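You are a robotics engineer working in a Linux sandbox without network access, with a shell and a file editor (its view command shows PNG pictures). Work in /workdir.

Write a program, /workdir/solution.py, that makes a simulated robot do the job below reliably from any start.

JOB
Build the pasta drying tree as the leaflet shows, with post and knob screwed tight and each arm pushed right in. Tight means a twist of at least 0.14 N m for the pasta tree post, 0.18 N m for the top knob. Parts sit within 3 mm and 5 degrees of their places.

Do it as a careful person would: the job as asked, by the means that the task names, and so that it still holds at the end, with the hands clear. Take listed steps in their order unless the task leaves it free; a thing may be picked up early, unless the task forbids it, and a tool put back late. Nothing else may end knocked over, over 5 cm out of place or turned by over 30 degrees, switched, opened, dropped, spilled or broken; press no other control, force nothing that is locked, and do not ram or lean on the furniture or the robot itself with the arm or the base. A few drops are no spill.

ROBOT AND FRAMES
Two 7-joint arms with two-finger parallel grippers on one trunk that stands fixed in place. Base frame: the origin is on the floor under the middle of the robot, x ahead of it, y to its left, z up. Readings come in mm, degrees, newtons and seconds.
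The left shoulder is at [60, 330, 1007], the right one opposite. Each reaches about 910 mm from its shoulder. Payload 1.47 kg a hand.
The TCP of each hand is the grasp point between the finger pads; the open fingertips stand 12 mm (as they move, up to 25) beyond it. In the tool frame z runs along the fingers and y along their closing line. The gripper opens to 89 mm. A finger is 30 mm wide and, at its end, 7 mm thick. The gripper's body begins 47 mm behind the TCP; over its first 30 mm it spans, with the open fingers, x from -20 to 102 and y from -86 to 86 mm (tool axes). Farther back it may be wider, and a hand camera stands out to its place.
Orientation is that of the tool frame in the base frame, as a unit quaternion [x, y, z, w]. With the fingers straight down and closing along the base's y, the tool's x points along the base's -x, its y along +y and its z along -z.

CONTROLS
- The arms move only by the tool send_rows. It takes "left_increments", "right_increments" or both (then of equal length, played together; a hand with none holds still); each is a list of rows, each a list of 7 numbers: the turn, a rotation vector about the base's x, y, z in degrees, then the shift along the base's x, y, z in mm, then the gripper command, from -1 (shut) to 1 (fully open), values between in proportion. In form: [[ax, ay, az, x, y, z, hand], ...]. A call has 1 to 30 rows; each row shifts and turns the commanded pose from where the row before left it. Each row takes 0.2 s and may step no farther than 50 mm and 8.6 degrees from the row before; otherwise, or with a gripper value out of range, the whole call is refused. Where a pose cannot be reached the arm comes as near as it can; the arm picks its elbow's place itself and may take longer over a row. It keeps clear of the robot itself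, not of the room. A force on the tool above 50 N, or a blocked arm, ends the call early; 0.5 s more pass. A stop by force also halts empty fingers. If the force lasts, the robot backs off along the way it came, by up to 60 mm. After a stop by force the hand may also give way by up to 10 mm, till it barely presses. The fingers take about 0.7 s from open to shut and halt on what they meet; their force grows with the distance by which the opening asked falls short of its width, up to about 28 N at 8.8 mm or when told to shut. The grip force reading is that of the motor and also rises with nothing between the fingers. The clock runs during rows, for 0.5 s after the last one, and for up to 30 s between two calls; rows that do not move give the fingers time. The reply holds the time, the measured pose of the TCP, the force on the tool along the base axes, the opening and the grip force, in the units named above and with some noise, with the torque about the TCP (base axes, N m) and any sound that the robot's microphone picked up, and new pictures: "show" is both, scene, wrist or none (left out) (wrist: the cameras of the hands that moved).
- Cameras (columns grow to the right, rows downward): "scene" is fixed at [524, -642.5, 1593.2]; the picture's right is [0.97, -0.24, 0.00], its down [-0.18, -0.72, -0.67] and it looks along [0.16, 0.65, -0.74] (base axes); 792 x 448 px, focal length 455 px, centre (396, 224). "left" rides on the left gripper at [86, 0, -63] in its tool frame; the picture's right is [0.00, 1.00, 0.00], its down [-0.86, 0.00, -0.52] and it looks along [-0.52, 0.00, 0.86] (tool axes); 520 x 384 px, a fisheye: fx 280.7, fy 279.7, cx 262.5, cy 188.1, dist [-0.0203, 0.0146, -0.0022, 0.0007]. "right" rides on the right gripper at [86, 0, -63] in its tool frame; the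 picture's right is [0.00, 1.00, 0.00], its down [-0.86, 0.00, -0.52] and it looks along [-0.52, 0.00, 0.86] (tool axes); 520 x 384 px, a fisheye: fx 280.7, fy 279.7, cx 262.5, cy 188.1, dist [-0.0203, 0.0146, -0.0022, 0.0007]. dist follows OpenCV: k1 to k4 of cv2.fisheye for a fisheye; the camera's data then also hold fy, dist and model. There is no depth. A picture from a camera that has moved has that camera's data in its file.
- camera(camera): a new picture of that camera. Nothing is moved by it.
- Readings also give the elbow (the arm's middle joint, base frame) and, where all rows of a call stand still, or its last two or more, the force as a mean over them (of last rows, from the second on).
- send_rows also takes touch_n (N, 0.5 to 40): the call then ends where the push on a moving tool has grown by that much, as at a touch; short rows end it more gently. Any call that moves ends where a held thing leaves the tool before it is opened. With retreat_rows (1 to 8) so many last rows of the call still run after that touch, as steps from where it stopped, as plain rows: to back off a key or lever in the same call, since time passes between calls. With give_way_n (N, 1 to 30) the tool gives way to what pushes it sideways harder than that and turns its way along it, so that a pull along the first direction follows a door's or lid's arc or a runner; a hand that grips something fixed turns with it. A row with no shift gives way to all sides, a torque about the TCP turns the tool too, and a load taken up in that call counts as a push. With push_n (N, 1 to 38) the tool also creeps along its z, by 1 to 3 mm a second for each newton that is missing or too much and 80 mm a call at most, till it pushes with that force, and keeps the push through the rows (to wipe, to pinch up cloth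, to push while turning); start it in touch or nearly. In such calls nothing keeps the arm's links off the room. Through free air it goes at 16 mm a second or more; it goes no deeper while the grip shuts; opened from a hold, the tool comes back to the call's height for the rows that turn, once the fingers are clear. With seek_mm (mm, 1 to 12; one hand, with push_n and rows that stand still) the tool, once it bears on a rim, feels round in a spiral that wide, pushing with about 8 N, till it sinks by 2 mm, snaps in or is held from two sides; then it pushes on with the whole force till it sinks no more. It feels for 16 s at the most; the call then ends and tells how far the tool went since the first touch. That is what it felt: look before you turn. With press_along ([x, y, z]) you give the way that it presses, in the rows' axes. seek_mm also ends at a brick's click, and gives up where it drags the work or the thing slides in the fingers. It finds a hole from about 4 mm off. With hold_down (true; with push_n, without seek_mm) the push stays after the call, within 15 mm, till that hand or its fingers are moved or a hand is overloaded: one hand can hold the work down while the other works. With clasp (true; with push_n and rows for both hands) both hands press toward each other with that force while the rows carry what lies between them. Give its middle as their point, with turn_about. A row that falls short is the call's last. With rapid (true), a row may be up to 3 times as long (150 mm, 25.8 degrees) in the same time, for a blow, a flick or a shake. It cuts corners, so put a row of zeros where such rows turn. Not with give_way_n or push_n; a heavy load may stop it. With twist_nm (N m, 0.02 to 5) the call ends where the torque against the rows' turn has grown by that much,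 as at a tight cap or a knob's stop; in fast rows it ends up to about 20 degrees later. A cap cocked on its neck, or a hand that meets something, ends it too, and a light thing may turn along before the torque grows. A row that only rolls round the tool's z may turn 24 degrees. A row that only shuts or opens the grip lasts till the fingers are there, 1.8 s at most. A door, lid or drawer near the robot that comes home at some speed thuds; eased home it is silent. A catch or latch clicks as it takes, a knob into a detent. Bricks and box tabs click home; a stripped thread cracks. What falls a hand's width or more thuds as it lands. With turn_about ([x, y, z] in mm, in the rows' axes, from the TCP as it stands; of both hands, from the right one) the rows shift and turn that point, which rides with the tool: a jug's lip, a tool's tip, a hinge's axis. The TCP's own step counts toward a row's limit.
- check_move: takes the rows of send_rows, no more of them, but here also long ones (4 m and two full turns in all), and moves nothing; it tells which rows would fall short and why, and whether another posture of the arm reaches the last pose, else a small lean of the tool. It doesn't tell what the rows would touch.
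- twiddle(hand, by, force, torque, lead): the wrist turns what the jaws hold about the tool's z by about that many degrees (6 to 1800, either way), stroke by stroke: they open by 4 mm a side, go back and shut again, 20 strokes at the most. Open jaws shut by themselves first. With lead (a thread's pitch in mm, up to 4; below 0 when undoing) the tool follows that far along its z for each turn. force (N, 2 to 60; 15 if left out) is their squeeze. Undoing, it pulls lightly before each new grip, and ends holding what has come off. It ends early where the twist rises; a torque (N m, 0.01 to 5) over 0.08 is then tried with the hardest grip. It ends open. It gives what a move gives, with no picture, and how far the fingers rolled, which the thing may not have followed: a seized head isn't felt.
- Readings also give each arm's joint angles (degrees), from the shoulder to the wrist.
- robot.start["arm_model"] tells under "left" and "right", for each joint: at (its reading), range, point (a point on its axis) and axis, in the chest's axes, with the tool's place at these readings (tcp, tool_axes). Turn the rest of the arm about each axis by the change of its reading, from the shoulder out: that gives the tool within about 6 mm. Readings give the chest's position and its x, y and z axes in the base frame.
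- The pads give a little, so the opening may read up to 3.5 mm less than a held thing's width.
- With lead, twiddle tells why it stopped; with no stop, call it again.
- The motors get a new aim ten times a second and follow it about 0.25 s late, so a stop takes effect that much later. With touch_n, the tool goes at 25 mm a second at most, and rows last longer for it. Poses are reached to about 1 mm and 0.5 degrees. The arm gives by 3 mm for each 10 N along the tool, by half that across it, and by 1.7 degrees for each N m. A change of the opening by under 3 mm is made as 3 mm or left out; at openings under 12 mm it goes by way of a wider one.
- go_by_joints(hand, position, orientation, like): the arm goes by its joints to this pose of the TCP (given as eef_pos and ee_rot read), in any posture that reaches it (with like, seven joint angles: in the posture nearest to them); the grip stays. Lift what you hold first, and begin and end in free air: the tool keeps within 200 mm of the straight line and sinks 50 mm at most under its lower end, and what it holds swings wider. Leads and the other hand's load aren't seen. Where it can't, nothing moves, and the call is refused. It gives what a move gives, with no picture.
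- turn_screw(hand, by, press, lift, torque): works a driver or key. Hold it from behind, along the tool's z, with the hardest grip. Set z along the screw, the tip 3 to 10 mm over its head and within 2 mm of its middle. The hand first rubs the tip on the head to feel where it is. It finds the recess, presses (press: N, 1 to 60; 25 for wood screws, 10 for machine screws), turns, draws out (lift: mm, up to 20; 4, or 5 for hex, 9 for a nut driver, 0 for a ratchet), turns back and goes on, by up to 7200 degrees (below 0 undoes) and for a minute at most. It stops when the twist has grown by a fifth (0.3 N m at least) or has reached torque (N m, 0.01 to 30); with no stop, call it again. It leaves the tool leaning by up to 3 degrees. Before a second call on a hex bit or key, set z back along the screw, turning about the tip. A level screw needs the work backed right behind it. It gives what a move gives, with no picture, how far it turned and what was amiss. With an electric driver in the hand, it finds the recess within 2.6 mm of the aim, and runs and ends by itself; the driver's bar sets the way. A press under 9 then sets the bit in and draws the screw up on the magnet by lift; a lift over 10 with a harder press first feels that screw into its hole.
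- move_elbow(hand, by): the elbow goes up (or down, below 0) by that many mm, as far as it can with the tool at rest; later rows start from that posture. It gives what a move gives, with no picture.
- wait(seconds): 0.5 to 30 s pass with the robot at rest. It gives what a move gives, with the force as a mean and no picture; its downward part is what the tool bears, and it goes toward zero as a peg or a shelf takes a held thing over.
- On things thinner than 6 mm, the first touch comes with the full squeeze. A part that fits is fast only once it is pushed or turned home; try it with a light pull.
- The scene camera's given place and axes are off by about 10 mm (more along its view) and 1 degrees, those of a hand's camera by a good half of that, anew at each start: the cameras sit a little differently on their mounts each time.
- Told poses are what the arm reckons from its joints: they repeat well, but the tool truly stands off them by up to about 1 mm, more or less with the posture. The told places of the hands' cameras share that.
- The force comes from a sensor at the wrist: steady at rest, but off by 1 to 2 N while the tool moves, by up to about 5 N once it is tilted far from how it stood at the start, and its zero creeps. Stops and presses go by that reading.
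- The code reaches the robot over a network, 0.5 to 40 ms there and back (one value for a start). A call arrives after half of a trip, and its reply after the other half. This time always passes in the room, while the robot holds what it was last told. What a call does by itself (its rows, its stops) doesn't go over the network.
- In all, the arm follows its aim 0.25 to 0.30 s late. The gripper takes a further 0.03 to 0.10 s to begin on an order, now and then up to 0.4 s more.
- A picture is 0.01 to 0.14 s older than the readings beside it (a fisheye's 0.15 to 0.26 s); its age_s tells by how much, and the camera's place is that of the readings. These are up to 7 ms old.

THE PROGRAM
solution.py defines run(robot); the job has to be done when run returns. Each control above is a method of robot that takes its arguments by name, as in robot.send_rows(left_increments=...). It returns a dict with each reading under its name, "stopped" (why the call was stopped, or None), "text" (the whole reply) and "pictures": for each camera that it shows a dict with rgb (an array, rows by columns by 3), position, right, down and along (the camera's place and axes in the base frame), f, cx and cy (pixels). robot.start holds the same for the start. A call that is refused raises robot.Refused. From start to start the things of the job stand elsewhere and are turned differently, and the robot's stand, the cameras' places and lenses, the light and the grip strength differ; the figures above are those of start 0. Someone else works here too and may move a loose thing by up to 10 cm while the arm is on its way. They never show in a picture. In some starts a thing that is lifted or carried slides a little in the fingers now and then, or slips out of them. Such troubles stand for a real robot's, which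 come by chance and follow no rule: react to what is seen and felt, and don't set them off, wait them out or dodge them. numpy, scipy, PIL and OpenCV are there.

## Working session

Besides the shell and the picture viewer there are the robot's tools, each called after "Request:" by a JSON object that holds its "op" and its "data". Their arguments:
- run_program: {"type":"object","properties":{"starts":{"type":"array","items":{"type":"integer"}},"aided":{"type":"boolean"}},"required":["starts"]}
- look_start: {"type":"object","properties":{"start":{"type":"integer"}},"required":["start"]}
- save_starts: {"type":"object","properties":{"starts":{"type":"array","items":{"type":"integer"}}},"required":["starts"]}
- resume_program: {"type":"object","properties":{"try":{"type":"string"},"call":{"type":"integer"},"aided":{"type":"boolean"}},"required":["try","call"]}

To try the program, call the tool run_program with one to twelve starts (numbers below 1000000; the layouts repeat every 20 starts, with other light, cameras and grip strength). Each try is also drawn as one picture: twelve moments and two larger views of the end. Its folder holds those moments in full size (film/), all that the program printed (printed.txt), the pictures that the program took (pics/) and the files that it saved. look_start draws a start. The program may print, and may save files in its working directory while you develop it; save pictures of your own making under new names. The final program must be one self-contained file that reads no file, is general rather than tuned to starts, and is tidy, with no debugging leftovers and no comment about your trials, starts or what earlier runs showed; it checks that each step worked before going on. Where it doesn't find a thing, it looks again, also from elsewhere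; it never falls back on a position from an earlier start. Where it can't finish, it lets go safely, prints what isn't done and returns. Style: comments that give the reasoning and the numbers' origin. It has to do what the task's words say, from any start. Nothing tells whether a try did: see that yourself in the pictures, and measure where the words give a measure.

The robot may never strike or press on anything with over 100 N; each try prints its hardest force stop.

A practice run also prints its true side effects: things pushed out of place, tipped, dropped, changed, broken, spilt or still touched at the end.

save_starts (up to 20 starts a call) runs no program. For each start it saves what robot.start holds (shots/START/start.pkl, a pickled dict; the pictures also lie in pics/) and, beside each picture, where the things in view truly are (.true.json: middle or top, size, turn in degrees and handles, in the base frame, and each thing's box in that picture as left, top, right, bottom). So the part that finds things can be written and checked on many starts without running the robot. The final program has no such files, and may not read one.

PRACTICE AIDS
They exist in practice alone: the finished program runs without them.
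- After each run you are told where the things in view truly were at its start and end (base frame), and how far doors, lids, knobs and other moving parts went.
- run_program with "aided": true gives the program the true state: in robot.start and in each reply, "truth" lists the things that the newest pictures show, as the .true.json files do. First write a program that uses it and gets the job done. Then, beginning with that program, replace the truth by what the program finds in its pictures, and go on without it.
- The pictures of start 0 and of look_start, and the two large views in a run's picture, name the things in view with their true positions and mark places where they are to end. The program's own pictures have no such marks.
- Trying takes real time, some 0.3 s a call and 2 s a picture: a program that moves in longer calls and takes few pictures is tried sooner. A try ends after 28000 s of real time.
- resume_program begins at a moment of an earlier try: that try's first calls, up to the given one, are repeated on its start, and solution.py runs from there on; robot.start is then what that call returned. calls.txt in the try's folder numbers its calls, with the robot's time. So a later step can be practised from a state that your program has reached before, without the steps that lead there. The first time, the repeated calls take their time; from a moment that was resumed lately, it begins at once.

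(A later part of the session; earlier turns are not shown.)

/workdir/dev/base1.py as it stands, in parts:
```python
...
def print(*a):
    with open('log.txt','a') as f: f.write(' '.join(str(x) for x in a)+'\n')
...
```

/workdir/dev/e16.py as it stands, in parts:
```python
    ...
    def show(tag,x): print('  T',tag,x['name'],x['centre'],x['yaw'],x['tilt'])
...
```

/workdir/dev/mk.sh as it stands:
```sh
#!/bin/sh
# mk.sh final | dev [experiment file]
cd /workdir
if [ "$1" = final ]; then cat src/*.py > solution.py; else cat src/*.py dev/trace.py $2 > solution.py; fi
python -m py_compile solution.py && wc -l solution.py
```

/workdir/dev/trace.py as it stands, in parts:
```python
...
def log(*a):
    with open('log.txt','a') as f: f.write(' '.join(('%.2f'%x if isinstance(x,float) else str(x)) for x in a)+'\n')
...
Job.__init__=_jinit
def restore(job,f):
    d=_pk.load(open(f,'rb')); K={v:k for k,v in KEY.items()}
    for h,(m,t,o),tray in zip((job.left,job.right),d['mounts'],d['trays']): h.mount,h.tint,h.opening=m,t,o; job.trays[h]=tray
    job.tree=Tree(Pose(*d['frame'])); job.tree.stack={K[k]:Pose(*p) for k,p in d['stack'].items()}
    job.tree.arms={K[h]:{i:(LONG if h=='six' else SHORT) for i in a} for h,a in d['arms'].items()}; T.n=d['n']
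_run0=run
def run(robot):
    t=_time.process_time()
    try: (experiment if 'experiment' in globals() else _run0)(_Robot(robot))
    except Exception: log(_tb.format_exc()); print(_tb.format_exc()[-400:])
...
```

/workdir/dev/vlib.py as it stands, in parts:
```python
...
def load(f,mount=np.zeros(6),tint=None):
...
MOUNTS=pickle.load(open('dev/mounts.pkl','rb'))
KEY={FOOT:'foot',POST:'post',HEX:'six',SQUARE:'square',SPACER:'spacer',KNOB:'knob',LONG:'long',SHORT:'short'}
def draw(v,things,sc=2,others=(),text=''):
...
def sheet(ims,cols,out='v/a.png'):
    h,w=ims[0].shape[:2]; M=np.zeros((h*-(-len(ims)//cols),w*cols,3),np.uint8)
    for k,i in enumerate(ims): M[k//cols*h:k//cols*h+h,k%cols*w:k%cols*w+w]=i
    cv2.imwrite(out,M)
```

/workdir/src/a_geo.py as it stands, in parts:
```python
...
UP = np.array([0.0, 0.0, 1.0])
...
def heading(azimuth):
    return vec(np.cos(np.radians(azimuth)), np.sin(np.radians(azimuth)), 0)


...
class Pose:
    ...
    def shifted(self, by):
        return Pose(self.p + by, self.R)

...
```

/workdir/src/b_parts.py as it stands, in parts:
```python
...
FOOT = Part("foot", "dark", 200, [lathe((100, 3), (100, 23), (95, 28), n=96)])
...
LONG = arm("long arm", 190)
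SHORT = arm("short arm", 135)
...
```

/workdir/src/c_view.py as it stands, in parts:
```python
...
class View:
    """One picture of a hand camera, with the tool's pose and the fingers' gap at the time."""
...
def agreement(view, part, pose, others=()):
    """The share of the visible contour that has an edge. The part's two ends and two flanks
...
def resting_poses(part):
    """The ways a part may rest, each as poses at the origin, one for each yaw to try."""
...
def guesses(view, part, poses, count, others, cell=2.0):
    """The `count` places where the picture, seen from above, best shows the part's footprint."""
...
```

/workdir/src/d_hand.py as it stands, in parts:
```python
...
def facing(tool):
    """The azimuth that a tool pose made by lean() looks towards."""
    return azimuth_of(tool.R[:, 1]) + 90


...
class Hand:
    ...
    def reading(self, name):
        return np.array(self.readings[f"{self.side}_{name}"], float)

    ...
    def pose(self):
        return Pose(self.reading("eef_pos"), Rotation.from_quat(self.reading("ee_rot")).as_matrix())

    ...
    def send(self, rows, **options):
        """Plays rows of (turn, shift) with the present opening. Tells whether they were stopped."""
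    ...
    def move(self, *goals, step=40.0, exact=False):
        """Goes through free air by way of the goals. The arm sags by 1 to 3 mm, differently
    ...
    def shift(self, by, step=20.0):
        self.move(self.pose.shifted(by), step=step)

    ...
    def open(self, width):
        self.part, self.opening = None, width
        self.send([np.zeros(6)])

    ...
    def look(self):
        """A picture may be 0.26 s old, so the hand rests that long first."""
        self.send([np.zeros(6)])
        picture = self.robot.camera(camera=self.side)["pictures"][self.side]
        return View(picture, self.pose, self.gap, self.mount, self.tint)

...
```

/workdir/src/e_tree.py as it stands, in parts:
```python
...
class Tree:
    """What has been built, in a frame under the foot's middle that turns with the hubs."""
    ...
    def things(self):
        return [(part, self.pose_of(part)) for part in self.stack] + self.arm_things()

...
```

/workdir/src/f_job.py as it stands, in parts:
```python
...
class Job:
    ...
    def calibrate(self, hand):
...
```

Request:
{"op": "run_program", "data": {"starts": [0,1], "aided": true}}

```text
start 0: the program ran to its end; ended at 694 s after 496 calls; force stops 0; side effects: pasta long is still touched; picture: runs/018_start0/film.png
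truly, at the start (base frame, mm): pasta tree foot middle [699.0, 87.0, 761.0], turned -164.0 degrees; six-sided hub middle [596.0, -115.0, 757.0], turned -89.0 degrees; long drying arm middle [678.0, 526.0, 761.0], turned -1.0 degrees; long drying arm middle [677.0, 491.0, 761.0], turned -1.0 degrees; long drying arm middle [676.0, 456.0, 761.0], turned -1.0 degrees; long drying arm middle [676.0, 421.0, 761.0], turned -1.0 degrees; long drying arm middle [675.0, 386.0, 761.0], turned -1.0 degrees; long drying arm middle [674.0, 351.0, 761.0], turned -1.0 degrees; square hub middle [696.0, -113.0, 757.0], turned -89.0 degrees; short drying arm middle [632.0, -210.0, 761.0], turned 1.0 degrees; short drying arm middle [633.0, -245.0, 761.0], turned 1.0 degrees; short drying arm middle [634.0, -280.0, 761.0], turned 1.0 degrees; short drying arm middle [634.0, -315.0, 761.0], turned 1.0 degrees; spacer sleeve middle [791.0, -112.0, 766.0], turned -89.0 degrees; pasta tree post middle [673.0, 304.0, 766.0], turned -91.0 degrees; top knob middle [792.0, -202.0, 761.0], turned -89.0 degrees
truly, at the end (base frame, mm): pasta tree foot middle [692.0, 51.0, 761.0], turned 148.0 degrees; six-sided hub middle [692.0, 51.0, 931.0], turned -79.0 degrees; long drying arm middle [678.0, 525.0, 761.0], turned -1.0 degrees; long drying arm middle [677.0, 490.0, 761.0], turned -1.0 degrees; long drying arm middle [676.0, 455.0, 761.0], turned -1.0 degrees; long drying arm middle [676.0, 420.0, 761.0], turned -1.0 degrees; long drying arm middle [675.0, 385.0, 761.0], turned -1.0 degrees; long drying arm middle [577.0, 89.0, 931.0], turned -18.0 degrees; square hub middle [692.0, 51.0, 1002.0], turned -79.0 degrees; short drying arm middle [632.0, -210.0, 761.0], turned 1.0 degrees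; short drying arm middle [633.0, -245.0, 761.0], turned 1.0 degrees; short drying arm middle [634.0, -280.0, 761.0], turned 1.0 degrees; short drying arm middle [634.0, -315.0, 761.0], turned 1.0 degrees; spacer sleeve middle [692.0, 51.0, 967.0], turned -97.0 degrees; pasta tree post middle [692.0, 51.0, 898.0], turned -149.0 degrees; top knob middle [692.0, 51.0, 1032.0], turned -94.0 degrees
Not finished: a long arm didn't go in

start 1: the program ran to its end; ended at 1127 s after 709 calls; force stops 0; side effects: pasta long is still touched; picture: runs/018_start1/film.png
truly, at the start (base frame, mm): pasta tree foot middle [724.0, 62.0, 761.0], turned -99.0 degrees; six-sided hub middle [646.0, -181.0, 757.0], turned -90.0 degrees; long drying arm middle [744.0, 474.0, 761.0], turned -2.0 degrees; long drying arm middle [743.0, 439.0, 761.0], turned -2.0 degrees; long drying arm middle [741.0, 404.0, 761.0], turned -2.0 degrees; long drying arm middle [740.0, 369.0, 761.0], turned -2.0 degrees; long drying arm middle [739.0, 334.0, 761.0], turned -2.0 degrees; long drying arm middle [738.0, 299.0, 761.0], turned -2.0 degrees; square hub middle [746.0, -180.0, 757.0], turned -90.0 degrees; short drying arm middle [682.0, -276.0, 761.0], turned 0.0 degrees; short drying arm middle [682.0, -311.0, 761.0], turned 0.0 degrees; short drying arm middle [683.0, -346.0, 761.0], turned 0.0 degrees; short drying arm middle [683.0, -381.0, 761.0], turned 0.0 degrees; spacer sleeve middle [841.0, -179.0, 766.0], turned -90.0 degrees; pasta tree post middle [736.0, 253.0, 766.0], turned -92.0 degrees; top knob middle [842.0, -269.0, 761.0], turned -90.0 degrees
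truly, at the end (base frame, mm): pasta tree foot middle [728.0, 59.0, 761.0], turned -142.0 degrees; six-sided hub middle [728.0, 59.0, 931.0], turned -86.0 degrees; long drying arm middle [744.0, 474.0, 761.0], turned -2.0 degrees; long drying arm middle [743.0, 439.0, 761.0], turned -2.0 degrees; long drying arm middle [741.0, 404.0, 761.0], turned -2.0 degrees; long drying arm middle [740.0, 369.0, 761.0], turned -2.0 degrees; long drying arm middle [739.0, 334.0, 761.0], turned -2.0 degrees; long drying arm middle [619.0, 112.0, 931.0], turned -26.0 degrees; square hub middle [728.0, 59.0, 1002.0], turned -86.0 degrees; short drying arm middle [682.0, -276.0, 761.0], turned 0.0 degrees; short drying arm middle [682.0, -311.0, 761.0], turned 0.0 degrees; short drying arm middle [683.0, -346.0, 761.0], turned 0.0 degrees; short drying arm middle [683.0, -381.0, 761.0], turned 0.0 degrees; spacer sleeve middle [728.0, 59.0, 967.0], turned -97.0 degrees; pasta tree post middle [728.0, 59.0, 898.0], turned -144.0 degrees; top knob middle [728.0, 59.0, 1032.0], turned -95.0 degrees
Not finished: a long arm didn't go in
```

```bash
cd /workdir && wc -l runs/018_start*/log.txt && sed -n 1,400p runs/018_start0/log.txt | awk '/STEP screw/{c++} c<1' | cut -c1-200
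```

```text
   562 runs/018_start0/log.txt
   740 runs/018_start1/log.txt
  1302 total
== STEP get_ready call 0 t 0.00
   rise.move l t7 [ 559.8  279.5 1084.6] az0.1 F [-0.2 -0.2 -0.1] Tz0.03 g88.8 J 26 -18 -18 127 -14 40 16 
   park.move l t9 [ 540.1  479.4 1085.6] az-0.1 F [ 0.1 -0.7  0.2] Tz0.05 g88.8 J 25 -22 -40 125 -8 41 -12 
   calibrate.move r t10 [ 560.2 -120.3 1060.2] az-0.5 F [ 0.  -0.5  0.4] Tz0.04 g88.8 J 41 -7 -14 120 -24 41 42 
LOOK 001_calibrate t11 call 7
   calibrate.move r t13 [596.5 151.4 948.5] az-2.3 F [ 0.2 -0.1  0.8] Tz0.01 g88.8 J 59 34 -12 87 -55 38 91 
LOOK 002_calibrate t14 call 10
   calibrate.move r t16 [654.8  51.7 936.2] az32.5 F [ 0.4 -0.3 -0.1] Tz0.01 g88.8 J 19 35 18 80 -15 45 8 
LOOK 003_calibrate t17 call 13
   calibrate.move r t18 [727.1 -29.9 955.9] az67.7 F [ 0.  -0.5  0. ] Tz0.01 g88.8 J -19 47 51 85 2 31 -57 
LOOK 004_calibrate t19 call 16
   calibrate.move r t21 [654.1  48.9 887.4] az32.7 F [0.2 0.  0.3] Tz0.01 g88.8 J 33 32 0 108 9 -6 -8 
LOOK 005_calibrate t23 call 19
   CAL [-4.37, -1.35, 1.98, 0.08, -0.03, -0.01] [699.2  86.8 740. ] s 0.86 [699.0, 87.0, 761.0]
   rise.move r t25 [ 653.    50.7 1084. ] az32.8 F [ 0.   0.  -0.2] Tz0.00 g88.8 J 39 16 -7 97 4 21 -3 
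   park.move r t28 [ 540.1 -480.  1086.3] az0.1 F [0.3 0.4 0.2] Tz-0.03 g88.8 J 16 -20 -33 126 -2 41 -16 
   calibrate.move l t30 [ 560.2  119.2 1060.7] az0.1 F [-0.5 -0.2 -0.4] Tz0.04 g88.8 J 27 -7 0 120 -21 40 39 
LOOK 006_calibrate t31 call 24
   calibrate.move l t33 [695.2 215.1 946.2] az-55.9 F [ 0.  -0.5 -0.2] Tz0.07 g88.8 J 15 21 -16 105 73 46 -105 
LOOK 007_calibrate t34 call 27
   calibrate.move l t36 [651.6 105.2 936.1] az-20.6 F [-0.3 -0.7  0. ] Tz0.03 g88.8 J 50 23 -33 103 20 38 -13 
LOOK 008_calibrate t37 call 30
   calibrate.move l t39 [628.4   0.2 955.4] az14.1 F [-0.4 -0.3 -0.5] Tz0.03 g88.8 J 93 43 -67 106 5 25 53 
LOOK 009_calibrate t41 call 33
   calibrate.move l t43 [647.7 106.7 886.9] az-20.5 F [-0.6 -0.6 -0.2] Tz0.09 g88.8 J 24 21 -7 126 -17 -13 16 
LOOK 010_calibrate t43 call 36
   CAL [1.11, -2.26, 7.18, 0.09, 0.2, -0.22] [698.9  86.  740. ] s 0.57 [699.0, 87.0, 761.0]
== STEP set_post call 36 t 43.70
   survey.move l t46 [ 602.2  396.7 1069.8] az0.0 F [-0.1  0.  -0.1] Tz0.00 g88.8 J -29 -3 20 111 5 50 -11 
LOOK 011_survey t46 call 39
   find post 1 [0.8]
   find long arm 6 [1.4 1.4 1.3 1.4 1.2 1.5]
   take.move l t50 [643.4 303.2 829.7] az-1.4 F [0.  0.  0.8] Tz0.00 g48.5 J -17 32 23 98 -15 52 11 
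LOOK 012_take t51 call 42
   refit post s 0.74 moved [-1.5  0.7  0. ] err [-1.3 -0.1  0. ]
   take.move l t52 [642.6 304.8 829.3] az-1.3 F [0.  0.  0.2] Tz0.00 g48.5 J -17 32 23 98 -15 51 11 
   take.move l t53 [641.3 303.8 829.1] az-1.3 F [-0.2 -0.2  0.1] Tz0.01 g48.5 J -17 32 23 99 -15 51 11 
   take.move l t54 [641.9 304.9 829.2] az-1.3 F [-0.3 -0.4  0.1] Tz0.01 g48.5 J -17 32 23 98 -15 52 11 
   take.feel l t56 [641.  305.  773.2] az-1.3 F [-0.1  0.  -0.1] Tz0.00 g48.5 J -15 38 21 99 -18 46 12 
   take.move l t57 [642.  304.9 774.7] az-1.3 F [0.  0.  0.1] Tz0.00 g48.5 J -16 37 21 100 -18 45 12 
   take.move l t58 [641.9 304.4 773.9] az-1.3 F [-0.2  0.1  0.2] Tz0.00 g48.5 J -15 37 20 100 -18 45 13 
   take.move l t59 [642.1 304.2 774.1] az-1.3 F [-0.2  0.1  0. ] Tz0.01 g48.5 J -15 37 21 100 -18 45 12 
LOOK 013_take t60 call 51
   refit post s 0.86 moved [1.4 0.2 0. ] err [0.  0.1 0. ]
   take.shut_on l t61 [642.  304.4 774.2] az-1.3 F [-0.4  0.4  0. ] Tz0.02 g25.7 J -15 37 21 100 -18 45 12 
   take.shift l t62 [642.  304.6 828.7] az-1.3 F [-0.3 -0.2 -0.9] Tz-0.01 g25.7 J -16 32 22 99 -15 51 10 
   set_post.move l t65 [602.5 304.2 930.2] az-1.2 F [-0.2 -0.3 -1. ] Tz0.02 g25.7 J -23 4 27 125 -5 30 5 
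   set_post.move l t68 [588.1 129.  914.8] az-20.9 F [-0.2 -1.2 -1.2] Tz0.24 g25.7 J -3 48 26 136 -5 -89 -19 
LOOK 014_set_post t69 call 57
   held-true [0.9 0.1 0.8] ztop [815.0, 1075.0] tilt 0 yaw -108.00
   TRUE foot [699  87 761] y-164 t0; post [595 126 945] y-108 t0;
   hold post d [ 1.  -0.4 -0.6] pitch 0.8 s 0.78
   locate True by [0.9 0.3] 0.0 err [ 0.8 -0.8] False s 0.95
   set_post.move l t71 [691.7  89.6 886.1] az-20.7 F [-0.2 -1.1 -1.1] Tz0.22 g25.7 J 1 60 24 110 -6 -75 -19 
   set_post.move l t72 [692.6  88.5 885.8] az-21.2 F [-0.5 -1.2 -1. ] Tz0.25 g25.7 J 1 60 24 109 -6 -75 -19 
   set_post.move l t73 [691.7  89.4 885.8] az-20.9 F [-0.2 -1.1 -1.3] Tz0.22 g25.7 J 1 60 24 110 -6 -75 -19 
   lower.feel l t74 [691.8  89.8 876.5] az-20.7 F [ 0.  -0.6 -1.3] Tz0.29 g25.7 J 2 61 23 109 -6 -76 -19 
   lower.feel l t76 [692.2  90.2 872.9] az-20.7 F [-0.4 -0.5  0.8] Tz0.30 g25.7 J 2 62 23 108 -6 -76 -19 STOP stopped in row 6 (left hand): the force on the tool changed 
   set_post.open l t76 [692.2  89.1 873.1] az-20.7 F [-0.7 -1.3 -0.4] Tz0.27 g60.4 J 2 62 23 108 -6 -76 -19 
   set_post.shift l t78 [626.4 113.9 873.5] az-20.7 F [-0.4 -1.2 -0.6] Tz0.25 g60.4 J 0 57 23 123 -7 -86 -19 
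   rise.move l t80 [ 626.5  114.5 1084.3] az-20.9 F [-0.3 -1.3 -0.3] Tz0.27 g60.4 J -6 18 31 136 2 -62 -10 
```

```bash
cd /workdir && awk '/STEP add_arm/{c++} c>=1' runs/018_start0/log.txt | cut -c1-230; awk '/STEP add_arm/{c++} c>=1' runs/018_start1/log.txt | tail -19 | cut -c1-230
```

```text
== STEP add_arm left six-sided hub long arm 6.16 call 471 t 665.90
   survey.move l t668 [ 601.7  396.2 1069.9] az0.1 F [-0.4 -0.8 -0.1] Tz0.04 g46.9 J 4 -3 -11 111 2 50 -9 
LOOK 065_survey t669 call 474
   find long arm 6 [1.1 0.7 0.7 1.1 0.9 0.9]
   take.move l t672 [673.8 349.1 829.5] az-1.2 F [-0.2 -1.   0.1] Tz0.13 g24.1 J -23 31 28 128 24 -24 -33 
LOOK 066_take t673 call 477
   refit long arm s 1.00 moved [-0.5  1.   0. ] err [-0.3  0.1  0. ]
   take.move l t674 [674.3 350.1 828.7] az-1.4 F [-0.2 -0.8 -0.4] Tz0.11 g24.1 J -24 31 28 128 24 -24 -33 
   take.move l t675 [674.1 350.1 829.9] az-1.2 F [-0.3 -0.8 -0.1] Tz0.10 g24.1 J -24 31 28 128 24 -24 -33 
   take.move l t675 [673.3 350.6 829.9] az-1.3 F [-0.2 -0.7 -0.4] Tz0.11 g24.1 J -24 31 28 128 23 -24 -32 
   take.feel l t678 [673.6 350.3 774.6] az-1.3 F [-0.1 -0.7  0. ] Tz0.10 g24.1 J -24 41 27 125 19 -31 -32 
   take.move l t679 [673.4 350.4 774.4] az-1.3 F [-0.3 -0.6 -0.1] Tz0.08 g24.1 J -24 41 27 125 19 -31 -32 
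   take.move l t680 [673.5 350.4 774.6] az-1.3 F [-0.1 -1.  -0.2] Tz0.13 g24.1 J -24 41 27 125 19 -31 -32 
LOOK 067_take t681 call 485
   refit long arm s 1.00 moved [0.6 0.4 0. ] err [0.3 0.6 0. ]
   take.shut_on l t682 [674.3 350.  774.9] az-1.3 F [ 0.  -0.9  0.5] Tz0.11 g9.6 J -24 41 27 125 19 -31 -32 
   take.shift l t683 [673.3 349.6 829.8] az-1.3 F [-0.2 -0.6 -0.6] Tz0.08 g9.6 J -23 31 27 128 23 -24 -31 
   add_arm.move l t688 [551.7  76.  944.7] az-10.7 F [-0.4 -0.9 -0.3] Tz0.12 g9.6 J -8 2 32 131 -79 9 88 
LOOK 068_add_arm t688 call 490
   held-true [ 0.3 -1.   0.1] ztop [925.0, 937.0] tilt 12 yaw -11.00
   TRUE foot [692  51 761] y148 t0; six- [692  51 931] y-79 t0; L r142.4 z931 y-11; squa [ 692   51 1002] y-79 t0; spac [692  51 967] y-97 t0; post [692  51 898] y-149 t0; top  [ 692   51 1032] y-94 t0;
   hold long arm d [-1.   0.2  1.4] pitch -0.8 s 0.94
   locate True by [ 0.5 -0.2] -8.1 err [ 0.7 -0.6] 0.6 s 0.87
   add_arm.move l t690 [570.8  91.2 944.7] az-18.5 F [ 0.3 -1.2 -0.2] Tz0.13 g9.6 J -11 5 29 129 -81 1 78 
LOOK 069_add_arm t691 call 493
   held-true [ 1.2 -1.2 -0.1] ztop [925.0, 937.0] tilt 11 yaw -18.00
   TRUE foot [692  51 761] y148 t0; six- [692  51 931] y-79 t0; L r128.7 z931 y-18; squa [ 692   51 1002] y-79 t0; spac [692  51 967] y-97 t0; post [692  51 898] y-149 t0; top  [ 692   51 1032] y-94 t0;
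   add_arm.feel l t692 [577.9  88.4 944.6] az-18.4 F [-0.3 -0.7 -0.3] Tz0.15 g9.6 J -11 6 29 128 -80 2 77 STOP stopped in row 7 (left hand): the force on the tool changed 
LOOK 070_add_arm t693 call 496
   held-true [ 1.5 -0.8 -0.1] ztop [925.0, 937.0] tilt 11 yaw -18.00
   TRUE foot [692  51 761] y148 t0; six- [692  51 931] y-79 t0; L r121.1 z931 y-18; squa [ 692   51 1002] y-79 t0; spac [692  51 967] y-97 t0; post [692  51 898] y-149 t0; top  [ 692   51 1032] y-94 t0;
SETBACK a long arm didn't go in
END cpu 9.60 calls 496
   take.shift l t1116 [737.  299.8 829.4] az-2.4 F [-0.4  1.   0.4] Tz-0.11 g9.5 J 2 36 0 114 1 -15 -1 
   add_arm.move l t1120 [590.7 103.7 943.2] az-18.3 F [-1.   0.8 -1.7] Tz-0.06 g9.5 J 12 7 3 128 -72 -2 69 
LOOK 078_add_arm t1120 call 701
   held-true [-1.   0.6  0.3] ztop [925.0, 937.0] tilt 11 yaw -18.00
   TRUE foot [728  59 761] y-142 t0; six- [728  59 931] y-86 t0; L r142.3 z931 y-18; squa [ 728   59 1002] y-86 t0; spac [728  59 967] y-97 t0; post [728  59 898] y-144 t0; top  [ 728   59 1032] y-95 t0;
   hold long arm d [ 1.6 -0.5 -2.8] pitch 0.7 s 0.98
   locate True by [ 4.5 -1.3] -7.3 err [ 2.8 -0.7] 0.2 s 0.85
   add_arm.move l t1122 [615.5 114.4 944.9] az-25.4 F [-0.4  0.5  0.2] Tz-0.03 g9.5 J -18 12 33 129 -42 -5 30 
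   add_arm.move l t1123 [615.1 113.2 944.9] az-26.1 F [-0.8  0.6 -0.2] Tz-0.03 g9.5 J -15 11 30 129 -43 -6 30 
   add_arm.move l t1124 [615.5 113.8 944.8] az-26.1 F [-0.7  0.3 -0.3] Tz-0.01 g9.5 J -19 12 34 129 -42 -5 29 
LOOK 079_add_arm t1125 call 706
   held-true [-0.8  0.6 -0.1] ztop [924.0, 937.0] tilt 11 yaw -26.00
   TRUE foot [728  59 761] y-142 t0; six- [728  59 931] y-86 t0; L r123.4 z931 y-26; squa [ 728   59 1002] y-86 t0; spac [728  59 967] y-97 t0; post [728  59 898] y-144 t0; top  [ 728   59 1032] y-95 t0;
   add_arm.feel l t1126 [618.7 112.5 944.8] az-26.0 F [-1.   0.5  0.1] Tz0.00 g9.5 J -18 12 33 129 -43 -4 29 STOP stopped in row 4 (left hand): the force on the tool changed 
LOOK 080_add_arm t1127 call 709
   held-true [-0.5  0.4  0. ] ztop [925.0, 937.0] tilt 11 yaw -26.00
   TRUE foot [728  59 761] y-142 t0; six- [728  59 931] y-86 t0; L r121.2 z931 y-26; squa [ 728   59 1002] y-86 t0; spac [728  59 967] y-97 t0; post [728  59 898] y-144 t0; top  [ 728   59 1032] y-95 t0;
SETBACK a long arm didn't go in
END cpu 10.68 calls 709
```

```bash
cd /workdir && cat > dev/st.sh <<'E'
#!/bin/sh
# st.sh run step-number : the log of one step
awk -v n=$2 '/== STEP/{c++} c==n' /workdir/runs/$1/log.txt
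E
chmod +x dev/st.sh; grep STEP runs/018_start*/log.txt; dev/st.sh 018_start0 3 | grep -E "swing|TRUE|locate|shut" | cut -c1-170 | awk 'NR<=13 || NR>44'; echo; dev/st.sh 018_start0 8 | grep -E "swing|TRUE|locate" | sed 's/six-.*post/post/' | cut -c1-170 | awk 'NR<=12 || NR>60'
```

```text
runs/018_start0/log.txt:== STEP get_ready call 0 t 0.00
runs/018_start0/log.txt:== STEP set_post call 36 t 43.70
runs/018_start0/log.txt:== STEP screw post 4 0.16 call 65 t 80.20
runs/018_start0/log.txt:== STEP thread six-sided hub call 191 t 254.00
runs/018_start0/log.txt:== STEP thread spacer call 217 t 292.00
runs/018_start0/log.txt:== STEP thread square hub call 244 t 327.60
runs/018_start0/log.txt:== STEP thread knob call 269 t 359.30
runs/018_start0/log.txt:== STEP screw knob 6 0.25 call 296 t 391.90
runs/018_start0/log.txt:== STEP add_arm left six-sided hub long arm 6.16 call 471 t 665.90
runs/018_start1/log.txt:== STEP get_ready call 0 t 0.00
runs/018_start1/log.txt:== STEP set_post call 66 t 81.20
runs/018_start1/log.txt:== STEP screw post 4 0.16 call 91 t 113.80
runs/018_start1/log.txt:== STEP thread six-sided hub call 274 t 432.60
runs/018_start1/log.txt:== STEP thread spacer call 302 t 474.00
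runs/018_start1/log.txt:== STEP thread square hub call 325 t 507.50
runs/018_start1/log.txt:== STEP thread knob call 352 t 540.90
runs/018_start1/log.txt:== STEP screw knob 6 0.25 call 379 t 575.90
runs/018_start1/log.txt:== STEP add_arm left six-sided hub long arm 7.91 call 682 t 1096.80
   TRUE foot [699  87 761] y-164 t0; post [699  87 903] y-108 t0;
   locate True by [-1.  -0.1] 0.0 err [-0.2 -0.9] False s 0.97
   TRUE foot [699  87 761] y-164 t0; post [699  87 903] y-108 t0;
   locate True by [-0.3 -0.3] 0.0 err [-0.5 -1.2] False s 0.81
   screw.shut_on l t91 [ 698.    85.7 1003. ] az39.3 F [-1.5 -0.1 -0.2] Tz0.02 g15.5 J 27 33 2 71 -32 66 79 
   screw.swing l t95 [ 699.3   87.8 1003.4] az-81.1 F [0.2 3.2 1.2] Tz0.04 g15.5 J -17 41 46 72 -2 62 -62 
   TRUE foot [699  87 761] y-164 t0; post [699  87 903] y132 t0;
   locate True by [0.5 0.2] 0.0 err [-0.  -0.9] False s 0.84
   screw.shut_on l t105 [ 698.8   86.3 1002.3] az39.6 F [-0.3 -0.5 -0.2] Tz0.00 g15.8 J 28 33 1 71 -31 66 79 
   screw.swing l t109 [ 699.7   87.3 1003. ] az-80.8 F [0.1 2.3 0. ] Tz0.05 g15.8 J -16 40 45 72 -1 61 -62 
   TRUE foot [700  87 761] y-164 t0; post [700  87 902] y12 t0;
   locate True by [ 0.4 -0.2] 0.0 err [-0.6 -1.1] False s 0.81
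   screw.shut_on l t116 [ 699.3   86.1 1002.3] az39.3 F [-0.9  0.3 -0.2] Tz0.01 g15.8 J 28 33 0 70 -30 66 78 
   screw.shut_on l t218 [ 690.7   63.8 1000.5] az39.2 F [-0.5  0.4 -0.3] Tz-0.01 g15.8 J 34 34 -4 70 -27 66 79 
   screw.swing l t222 [ 690.8   63.6 1001.2] az-80.8 F [ 1.4 -0.4 -0.2] Tz0.04 g15.8 J -11 38 40 73 2 60 -63 
   TRUE foot [691  64 761] y168 t0; post [691  64 899] y11 t0;
   locate True by [-0.1 -1.3] 0.0 err [-0.6 -1.7] False s 0.85
   screw.shut_on l t231 [689.8  62.2 999.7] az39.1 F [-0.4 -0.5  0. ] Tz0.00 g15.8 J 34 35 -4 69 -28 67 79 
   screw.swing l t235 [ 689.3   60.4 1000. ] az-81.4 F [ 0.5 -3.3 -0.2] Tz0.00 g15.8 J -11 38 40 74 3 59 -63 
   TRUE foot [689  59 761] y163 t0; post [689  59 898] y-110 t0;
   locate True by [-1.3 -4.6] 0.0 err [ 0.1 -1.3] False s 0.86
   screw.shut_on l t244 [689.1  58.1 999.3] az39.2 F [-0.9 -0.2 -0.3] Tz0.02 g15.5 J 34 35 -3 68 -28 67 79 
   screw.swing l t245 [688.4  58.2 999.5] az19.3 F [-2.8  1.3  1.3] Tz-0.06 g15.5 J 29 27 0 83 -29 51 63 STOP stopped in row 4 (left hand): the torque grew by the amount 
   screw.shut_on l t250 [ 689.2   58.4 1001. ] az9.0 F [-0.5  0.1 -0.4] Tz0.06 g15.8 J 25 24 2 88 -26 45 51 
   screw.swing l t251 [ 689.1   58.4 1001. ] az7.2 F [-0.7 -0.2 -0.4] Tz0.03 g15.8 J 24 24 3 88 -25 44 49 STOP stopped in row 3 (left hand): the torque grew by the amount

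   TRUE foot [689  59 761] y163 t0; post [689  59 898] y-128 t0; top  [ 689   59 1038] y-68 t0;
   locate True by [ 0.2 -0.5] 0.0 err [ 0.5 -0.7] 2.5 s 0.73
   TRUE foot [689  59 761] y163 t0; post [689  59 898] y-128 t0; top  [ 689   59 1038] y-68 t0;
   locate True by [-1.1 -0.6] 0.3 err [-0.6 -1.3] 2.8 s 0.72
   screw.swing l t412 [ 690.5   58.1 1051.3] az-83.5 F [3.1 1.5 1.3] Tz0.03 g32.3 J 1 36 21 62 15 70 -69 
   TRUE foot [692  59 761] y161 t0; post [692  59 898] y-130 t0; top  [ 692   59 1038] y170 t0;
   locate True by [3.1 0.2] -1.9 err [-0.5 -1.1] 3.0 s 0.70
   screw.swing l t426 [ 692.2   59.2 1050.1] az-83.7 F [ 3.7 -0.1  1.9] Tz0.02 g33.7 J 0 36 22 62 14 70 -69 
   TRUE foot [694  58 761] y159 t0; post [694  58 898] y-133 t0; top  [ 694   58 1037] y50 t0;
   locate True by [ 2.3 -0.6] -1.9 err [-0.2 -0.7] 3.1 s 0.68
   screw.swing l t440 [ 693.4   56.2 1050.1] az-83.6 F [ 3.4 -0.9  0.3] Tz0.01 g33.7 J 0 37 23 61 13 70 -68 
   TRUE foot [695  57 761] y158 t0; post [695  57 898] y-134 t0; top  [ 695   57 1037] y-70 t0;
```

```bash
cd /workdir && cat >> dev/vlib.py <<'E'
for _f in ('d_hand','e_tree'): exec(open('/workdir/src/%s.py'%_f).read())
PART={v:k for k,v in KEY.items()}
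def load2(f):
    f=glob.glob(f+'*.pkl')[0] if not f.endswith('.pkl') else f
    d=pickle.load(open(f,'rb')); l=d['last']; h=d['side']
    v=View(d['pic'],Pose(l[h+'_eef_pos'],Rotation.from_quat(l[h+'_ee_rot']).as_matrix()),l[h+'_finger_gap'],d['mount'],d['tint']); v.truth=d['truth']; v.name=f; v.side=h; v.last=l
    v.tree=None
    if d['tree']:
        t=d['tree']; v.tree=Tree(Pose(*t['frame'])); v.tree.stack={PART[k]:Pose(*p) for k,p in t['stack'].items()}
        v.tree.arms={PART[h]:{i:(LONG if h=='six' else SHORT) for i in a} for h,a in t['arms'].items()}
    v.load=[(PART[d['held'][0]],v.tool*Pose(*d['held'][1:]))] if d['held'] else []
    return v
E
cat > dev/show.py <<'E'
# show.py cols scale run/num ... : saved looks with the program's model drawn in
exec(open('dev/vlib.py').read())
ims=[]
for f in sys.argv[3:]:
    v=load2('runs/'+f); th=(v.tree.things() if v.tree else [])+v.load
    ims.append(draw(v,th,float(sys.argv[2]),th))
sheet(ims,int(sys.argv[1]))
E
python dev/show.py 3 1.25 018_start0/068 018_start0/069 018_start0/070 018_start1/078 018_start1/079 018_start1/080
```

```text
(no output)
```

View /workdir/v/a.png

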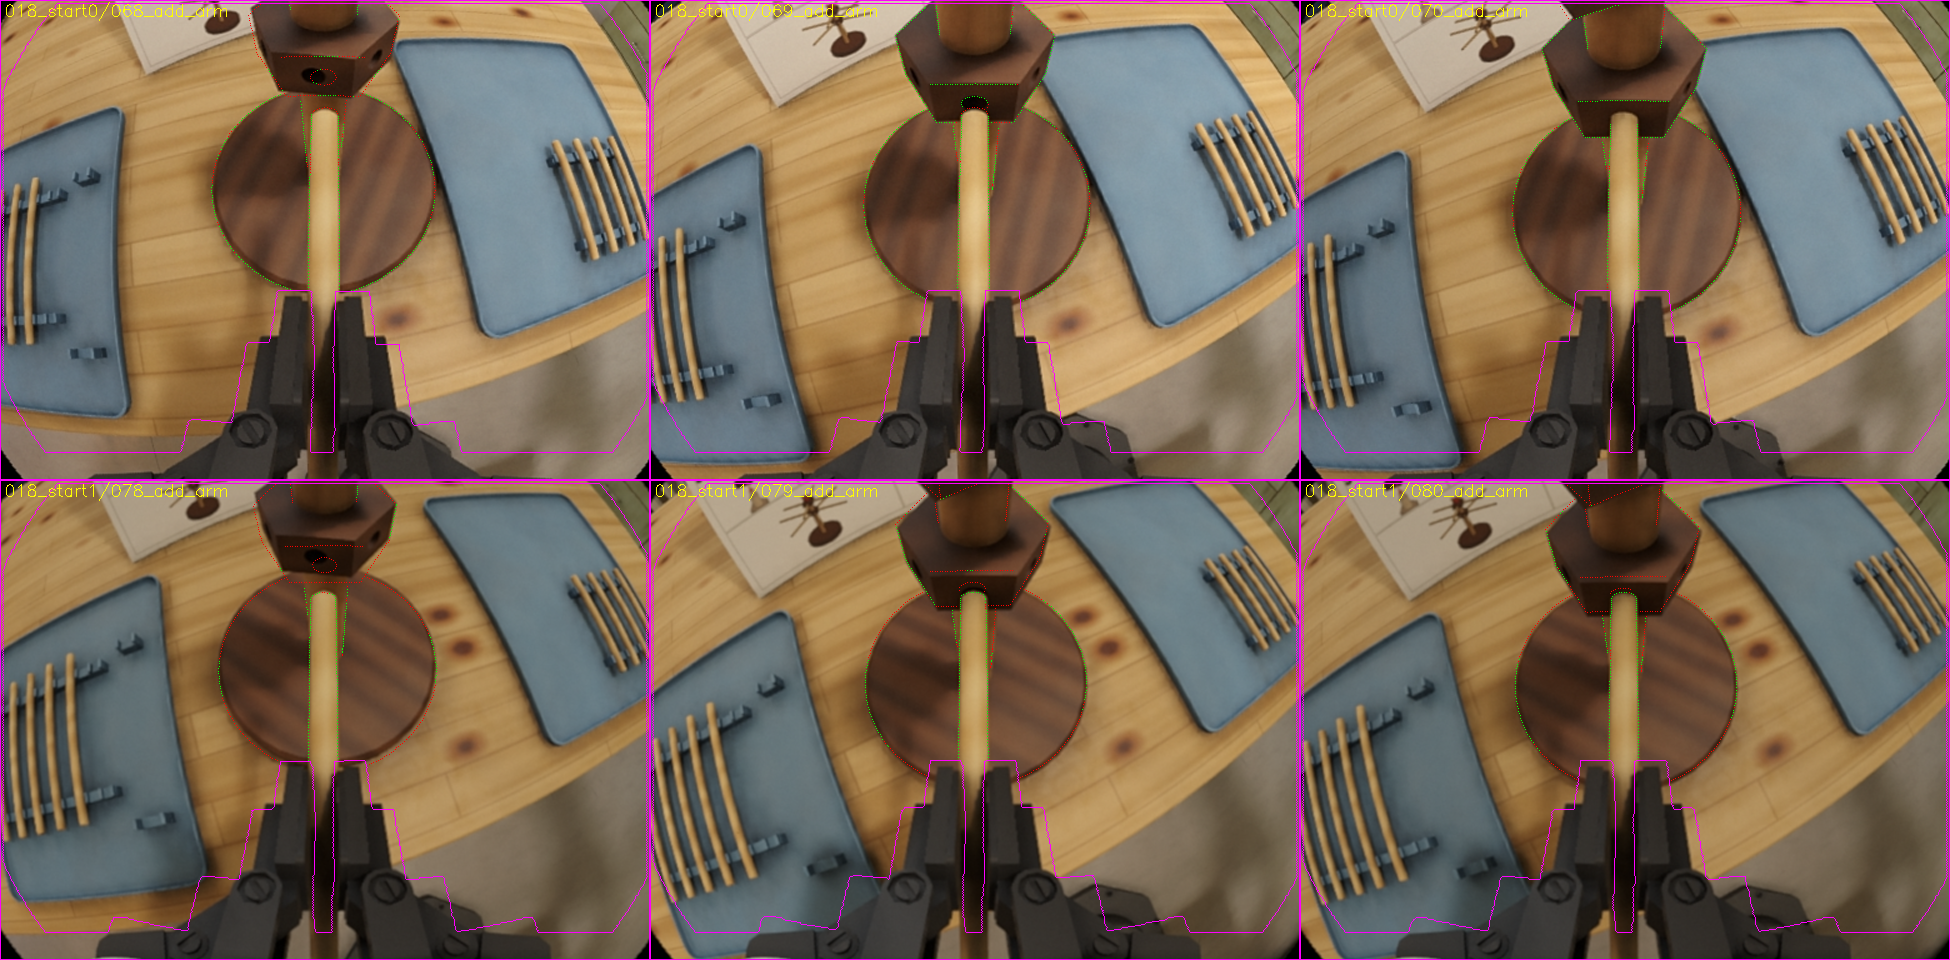

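```bash
cd /workdir && cat > dev/res.py <<'E'
# res.py run look-number experiment.py : dev build that resumes with the program's state at that look (or state call number: sNNN)
import sys,glob,pickle,subprocess
run,n,exp=sys.argv[1:4]
S=sorted(glob.glob(f'runs/{run}/state_*.pk'))
if n[0]=='s':
    d=pickle.load(open(f'runs/{run}/state_%04d.pk'%int(n[1:]),'rb')); d['held']=None
else:
    d=pickle.load(open(S[0],'rb')); l=pickle.load(open(glob.glob(f'runs/{run}/{n}_*.pkl')[0],'rb'))
    d.update(l['tree']); d['held']=l['held'] and (l['side'],*l['held']); d['n']=int(n)
    d['mounts']=[(m,t,0 if l['held'] and l['side']==h else l['last'][h+'_finger_gap']) for (m,t,o),h in zip(d['mounts'],('left','right'))]
    print([x.strip() for x in open(f'runs/{run}/log.txt') if x.startswith('LOOK '+n)])
open('/tmp/exp.py','w').write('STATE=%r\n'%pickle.dumps(d)+open(exp).read())
subprocess.run(['dev/mk.sh','dev','/tmp/exp.py'])
E
python - <<'E'
s=open('/workdir/dev/trace.py').read()
s=s.replace("""def restore(job,f):
    d=_pk.load(open(f,'rb')); K=""","""def restore(robot):
    job=Job(robot); d=_pk.loads(STATE); K=""").replace("""T.n=d['n']
""","""T.n=d['n']
    if d['held']:
        h=getattr(job,d['held'][0]); h.part=K[d['held'][1]]; h.hold=Pose(*d['held'][2:])
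    return job
""")
open('/workdir/dev/trace.py','w').write(s)
E
cat > dev/x1.py <<'E'
def experiment(robot):
    j=restore(robot); h=j.left; p0=h.pose; way=heading(facing(p0)); side=np.cross(UP,way)
    for dy,dz in [(0,0),(0,1),(0,-1),(1,0),(-1,0),(0,2),(0,-2),(2,0),(-2,0),(0,3),(0,-3)]:
        g=p0.shifted(side*dy+UP*dz); h.move(g,exact=True); h.send([np.zeros(6)]*3); F0=h.reading('ft_force'); out=[]
        h.shift(way*3)
        for k in range(22):
            h.send([np.r_[0,0,0,way*1.0]]+[np.zeros(6)]*2); F=h.reading('ft_force')-F0; d=h.pose.p-p0.p
            out.append('%.1f(%.1f,%.1f):%.1f,%.1f,%.1f'%(d@way,d@side,d[2],F@way,F@side,F[2]))
            if F@way<-4.5 or (k>8 and (dy,dz)!=(0,0)): break
        log('RES',dy,dz,*out); h.look()
        h.move(g,step=2)
E
python dev/res.py 018_start0 069 dev/x1.py
```

```text
1203 solution.py
['LOOK 069_add_arm t691 call 493']
```

Request:
{"op": "resume_program", "data": {"try": "018_start0", "call": 493, "aided": true}}

```text
start 0: the program ran to its end; ended at 877 s after 182 calls; force stops 0; side effects: pasta long is still touched; picture: runs/019_start0/film.png
truly, at the start (base frame, mm): pasta tree foot middle [699.0, 87.0, 761.0], turned -164.0 degrees; six-sided hub middle [596.0, -115.0, 757.0], turned -89.0 degrees; long drying arm middle [678.0, 526.0, 761.0], turned -1.0 degrees; long drying arm middle [677.0, 491.0, 761.0], turned -1.0 degrees; long drying arm middle [676.0, 456.0, 761.0], turned -1.0 degrees; long drying arm middle [676.0, 421.0, 761.0], turned -1.0 degrees; long drying arm middle [675.0, 386.0, 761.0], turned -1.0 degrees; long drying arm middle [674.0, 351.0, 761.0], turned -1.0 degrees; square hub middle [696.0, -113.0, 757.0], turned -89.0 degrees;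 short drying arm middle [632.0, -210.0, 761.0], turned 1.0 degrees; short drying arm middle [633.0, -245.0, 761.0], turned 1.0 degrees; short drying arm middle [634.0, -280.0, 761.0], turned 1.0 degrees; short drying arm middle [634.0, -315.0, 761.0], turned 1.0 degrees; spacer sleeve middle [791.0, -112.0, 766.0], turned -89.0 degrees; pasta tree post middle [673.0, 304.0, 766.0], turned -91.0 degrees; top knob middle [792.0, -202.0, 761.0], turned -89.0 degrees
truly, at the end (base frame, mm): pasta tree foot middle [692.0, 51.0, 761.0], turned 148.0 degrees; six-sided hub middle [692.0, 51.0, 931.0], turned -78.0 degrees; long drying arm middle [678.0, 525.0, 761.0], turned -1.0 degrees; long drying arm middle [677.0, 490.0, 761.0], turned -1.0 degrees; long drying arm middle [676.0, 455.0, 761.0], turned -1.0 degrees; long drying arm middle [676.0, 420.0, 761.0], turned -1.0 degrees; long drying arm middle [675.0, 385.0, 761.0], turned -1.0 degrees; long drying arm middle [571.0, 90.0, 928.0], turned -18.0 degrees; square hub middle [692.0, 51.0, 1002.0], turned -79.0 degrees; short drying arm middle [632.0, -210.0, 761.0], turned 1.0 degrees; short drying arm middle [633.0, -245.0, 761.0], turned 1.0 degrees; short drying arm middle [634.0, -280.0, 761.0], turned 1.0 degrees; short drying arm middle [634.0, -315.0, 761.0], turned 1.0 degrees; spacer sleeve middle [692.0, 51.0, 967.0], turned -97.0 degrees; pasta tree post middle [692.0, 51.0, 898.0], turned -149.0 degrees; top knob middle [692.0, 51.0, 1032.0], turned -94.0 degrees
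```

```bash
cd /workdir && grep -E "^RES" runs/019_start0/log.txt; grep TRUE runs/019_start0/log.txt | cut -c1-110
```

```text
RES 0 0 4.1(0.2,-0.1):-0.2,-0.2,0.3 5.2(-0.6,0.0):-0.2,0.0,0.3 6.3(-0.6,-0.3):-0.3,0.1,0.1 7.5(-0.3,-0.1):-0.2,-0.1,0.2 8.3(-0.1,0.0):-0.5,-0.4,0.5 9.5(-0.2,0.2):-0.1,-0.3,0.2 10.4(-0.2,-0.1):-0.5,-0.1,0.6 10.4(-0.2,-0.1):-0.4,0.1,0.0 11.4(0.1,0.0):-0.4,-0.3,0.2 12.4(0.2,0.1):-0.3,-0.1,0.2 13.2(0.2,-0.1):-0.3,-0.2,0.2 14.7(-0.5,-0.3):-0.4,-0.0,0.2 15.8(-0.2,0.0):-0.2,-0.6,0.0 16.6(0.1,-0.2):-0.2,0.2,0.0 17.8(0.0,-0.2):-0.3,-0.0,0.1 18.8(0.0,0.0):-0.2,0.2,0.0 19.8(0.4,0.0):-0.3,-0.2,0.1 19.8(0.4,0.0):-0.3,-0.1,0.0 20.8(0.3,-0.2):-0.5,-0.1,-0.1 22.5(-0.3,0.0):-0.5,0.0,-0.2 22.9(-0.4,0.0):-2.6,0.1,0.4 22.9(-0.4,0.1):-3.6,0.1,0.6
RES 0 1 3.5(-0.1,1.1):0.2,0.3,0.0 4.4(0.2,1.1):0.1,0.4,0.0 6.1(-0.2,1.2):0.3,0.1,0.1 7.1(-0.1,1.1):0.1,0.1,-0.1 8.0(-0.1,0.5):0.0,0.2,-0.7 9.3(0.0,0.8):-0.0,0.1,-0.9 9.9(0.1,0.7):0.4,0.3,-1.5 10.8(0.2,0.6):0.3,0.3,-1.6 10.8(0.2,0.7):0.2,0.2,-1.3 11.9(0.4,0.8):0.3,0.3,-1.9
RES 0 -1 3.2(0.4,-0.6):-0.1,-0.3,0.1 4.3(0.7,-0.5):0.0,-0.3,0.2 5.3(0.8,-0.6):0.0,-0.3,0.0 6.6(0.0,-0.4):-0.4,-0.0,0.4 7.1(0.1,0.0):-2.0,-0.4,0.8 7.4(0.0,0.0):-2.8,-0.0,1.9 7.6(0.0,0.1):-6.2,-0.2,2.1
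RES 1 0 4.2(1.2,0.1):-0.0,0.1,-0.3 5.1(1.3,0.0):-0.0,0.3,0.1 4.9(1.3,0.0):0.1,0.4,0.1 6.1(1.4,0.0):-0.0,0.3,0.1 7.7(0.4,0.3):-0.2,0.3,0.1 8.1(0.4,0.5):-0.3,-0.2,0.0 9.9(0.5,0.1):0.2,-0.3,-0.1 10.8(0.4,0.5):0.2,-0.0,0.1 11.5(0.5,0.3):-0.3,-0.2,0.6 11.8(0.5,0.4):0.0,-0.1,0.2
RES -1 0 3.3(-1.0,0.2):-0.4,-0.1,0.3 4.3(-1.0,0.3):-0.3,-0.2,0.2 5.5(-0.6,0.4):-0.4,-0.3,0.0 6.6(-0.8,0.4):-0.3,0.1,0.4 7.4(-0.5,0.3):-0.4,0.2,0.1 8.4(-0.5,0.1):-0.2,0.3,0.3 9.9(-0.4,0.1):-0.3,0.4,0.1 10.6(-0.2,0.3):-0.5,-0.2,0.7 11.5(-0.6,0.2):-0.4,0.8,0.3 11.6(-0.6,0.2):-0.4,0.4,0.0
RES 0 2 4.1(0.1,2.2):-0.2,-0.1,0.1 5.1(0.0,2.5):0.3,-0.1,-0.1 6.2(-0.8,2.4):0.0,0.2,-0.1 7.1(-0.8,1.6):-0.2,-0.3,-0.8 7.6(-0.7,1.5):-2.0,0.1,-1.4 8.9(-0.6,1.4):-1.0,0.1,-1.6 10.1(-0.4,1.6):-0.0,-0.2,-1.8 10.7(-0.4,1.7):0.5,0.1,-2.3 11.6(-0.6,2.3):-1.2,-0.1,-2.1 12.6(-0.3,2.0):-0.1,-0.6,-2.0
RES 0 -2 3.5(0.3,-2.0):0.1,0.3,0.0 4.6(-0.6,-2.0):0.1,-0.1,0.1 5.4(-0.6,-2.0):-0.4,0.3,0.2 5.7(-0.6,-1.9):-1.9,0.4,0.9 5.9(-0.7,-1.8):-5.7,0.3,1.2
RES 2 0 3.7(2.7,0.2):0.0,0.0,-0.4 4.7(1.9,0.0):0.1,0.3,-0.2 5.8(2.0,0.0):0.0,0.0,-0.2 5.9(2.1,0.0):-2.4,0.2,0.3 6.1(2.0,0.1):-5.4,0.2,0.7
RES -2 0 3.6(-2.6,-0.4):-0.2,-0.2,0.1 4.5(-2.4,-0.3):-0.4,-0.0,0.0 5.6(-2.3,-0.2):-0.3,0.1,0.2 6.0(-2.3,-0.1):-2.2,-0.0,0.6 6.1(-2.3,-0.1):-3.4,0.1,1.1 6.4(-2.2,-0.1):-6.1,0.2,1.3
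RES 0 3 4.1(-0.6,3.3):-0.2,-0.2,-0.3 4.1(-0.5,3.3):-0.5,-0.3,0.0 5.5(-0.6,3.2):-0.4,-0.3,0.2 6.5(-0.4,3.3):-0.2,-0.3,0.1 7.4(-0.3,3.3):-0.5,0.0,0.1 8.5(0.3,3.1):-0.2,0.6,-0.3 9.4(0.2,3.0):-0.6,0.1,-0.1 10.7(-0.1,3.0):-0.8,1.1,0.3 11.6(0.1,3.1):-0.2,0.7,-0.3 11.6(0.1,3.1):-0.0,0.3,-0.3
RES 0 -3 4.4(-0.5,-2.9):0.2,-0.3,-0.3 5.5(-0.3,-3.1):-0.1,-0.0,-0.3 6.0(-0.2,-3.0):-1.1,0.1,0.1 6.0(-0.3,-2.5):-3.1,0.1,-0.2 6.1(-0.3,-2.5):-5.5,0.3,0.9
   TRUE foot [692  51 761] y148 t0; six- [692  51 931] y-79 t0; L r105.3 z931 y-18; squa [ 692   51 1002] y-79
   TRUE foot [692  51 761] y148 t0; six- [692  51 931] y-79 t0; L r117.0 z932 y-18; squa [ 692   51 1002] y-79
   TRUE foot [692  51 761] y148 t0; six- [692  51 931] y-79 t0; L r121.1 z931 y-18; squa [ 692   51 1002] y-79
   TRUE foot [692  51 761] y148 t0; six- [692  51 931] y-79 t0; L r116.1 z931 y-18; squa [ 692   51 1002] y-79
   TRUE foot [692  51 761] y148 t0; six- [692  51 931] y-79 t0; L r116.7 z931 y-18; squa [ 692   51 1002] y-79
   TRUE foot [692  51 761] y148 t0; six- [692  51 931] y-79 t0; L r115.7 z933 y-18; squa [ 692   51 1002] y-79
   TRUE foot [692  51 761] y148 t0; six- [692  51 931] y-79 t0; L r122.1 z930 y-18; squa [ 693   51 1002] y-79
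   TRUE foot [692  51 761] y148 t0; six- [692  51 931] y-79 t0; L r123.0 z932 y-18; squa [ 693   51 1002] y-79
   TRUE foot [692  51 761] y148 t0; six- [692  51 931] y-79 t0; L r122.7 z931 y-18; squa [ 693   51 1002] y-79
   TRUE foot [692  51 761] y148 t0; six- [692  51 931] y-78 t0; L r117.0 z934 y-19; squa [ 692   51 1002] y-79
   TRUE foot [692  51 761] y148 t0; six- [692  51 931] y-78 t0; L r122.4 z929 y-18; squa [ 693   51 1002] y-79
```

```bash
cd /workdir && grep -E "CAL|SETBACK" runs/018_start*/log.txt; python - <<'E'
exec(open('dev/vlib.py').read())
print(MOUNTS['runs/016_start1'])
ims=[]
for r,n in (('018_start0',6),('018_start1',6),):
    vs=[load2('runs/%s/%03d'%(r,i)) for i in range(n,n+5)]
    g=guesses(vs[0],FOOT,resting_poses(FOOT)[0],1,())
    m,f,sc=calibrate(vs,g[0]); print(m,f.p,vs[0].side)
    for v in vs[1:]: ims.append(draw(v,[(FOOT,f)],0.95,text='%.2f'%agreement(v,FOOT,f)))
sheet(ims,4)
E
```

```text
runs/018_start0/log.txt:   CAL [-4.37, -1.35, 1.98, 0.08, -0.03, -0.01] [699.2  86.8 740. ] s 0.86 [699.0, 87.0, 761.0]
runs/018_start0/log.txt:   CAL [1.11, -2.26, 7.18, 0.09, 0.2, -0.22] [698.9  86.  740. ] s 0.57 [699.0, 87.0, 761.0]
runs/018_start0/log.txt:SETBACK a long arm didn't go in
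runs/018_start1/log.txt:   CAL [-0.22, -1.02, -10.11, -0.23, 0.08, -0.22] [725.   61.4 740. ] s 0.43 [724.0, 62.0, 761.0]
runs/018_start1/log.txt:   CAL [0.47, -1.84, -9.82, -0.49, -0.09, -0.07] [724.5  61.5 740. ] s 0.47 [724.0, 62.0, 761.0]
runs/018_start1/log.txt:   CAL [0.48, -1.94, -9.9, -0.62, -0.1, -0.05] [724.1  61.1 740. ] s 0.86 [724.0, 62.0, 761.0]
runs/018_start1/log.txt:   CAL [1.43, -0.49, -0.84, 0.0, 0.08, 0.2] [724.   61.7 740. ] s 0.84 [724.0, 62.0, 761.0]
runs/018_start1/log.txt:SETBACK a long arm didn't go in
{'left': array([ 1.12, -0.99, -0.81, -0.04,  0.12, -0.14]), 'right': array([ -0.01,  -1.57, -10.29,  -0.42,   0.02,  -0.1 ])}
[ 1.11 -2.26  7.18  0.09  0.2  -0.22] [698.93  85.98 740.  ] left
[ 0.47 -1.84 -9.82 -0.49 -0.09 -0.07] [724.47  61.46 740.  ] right
```

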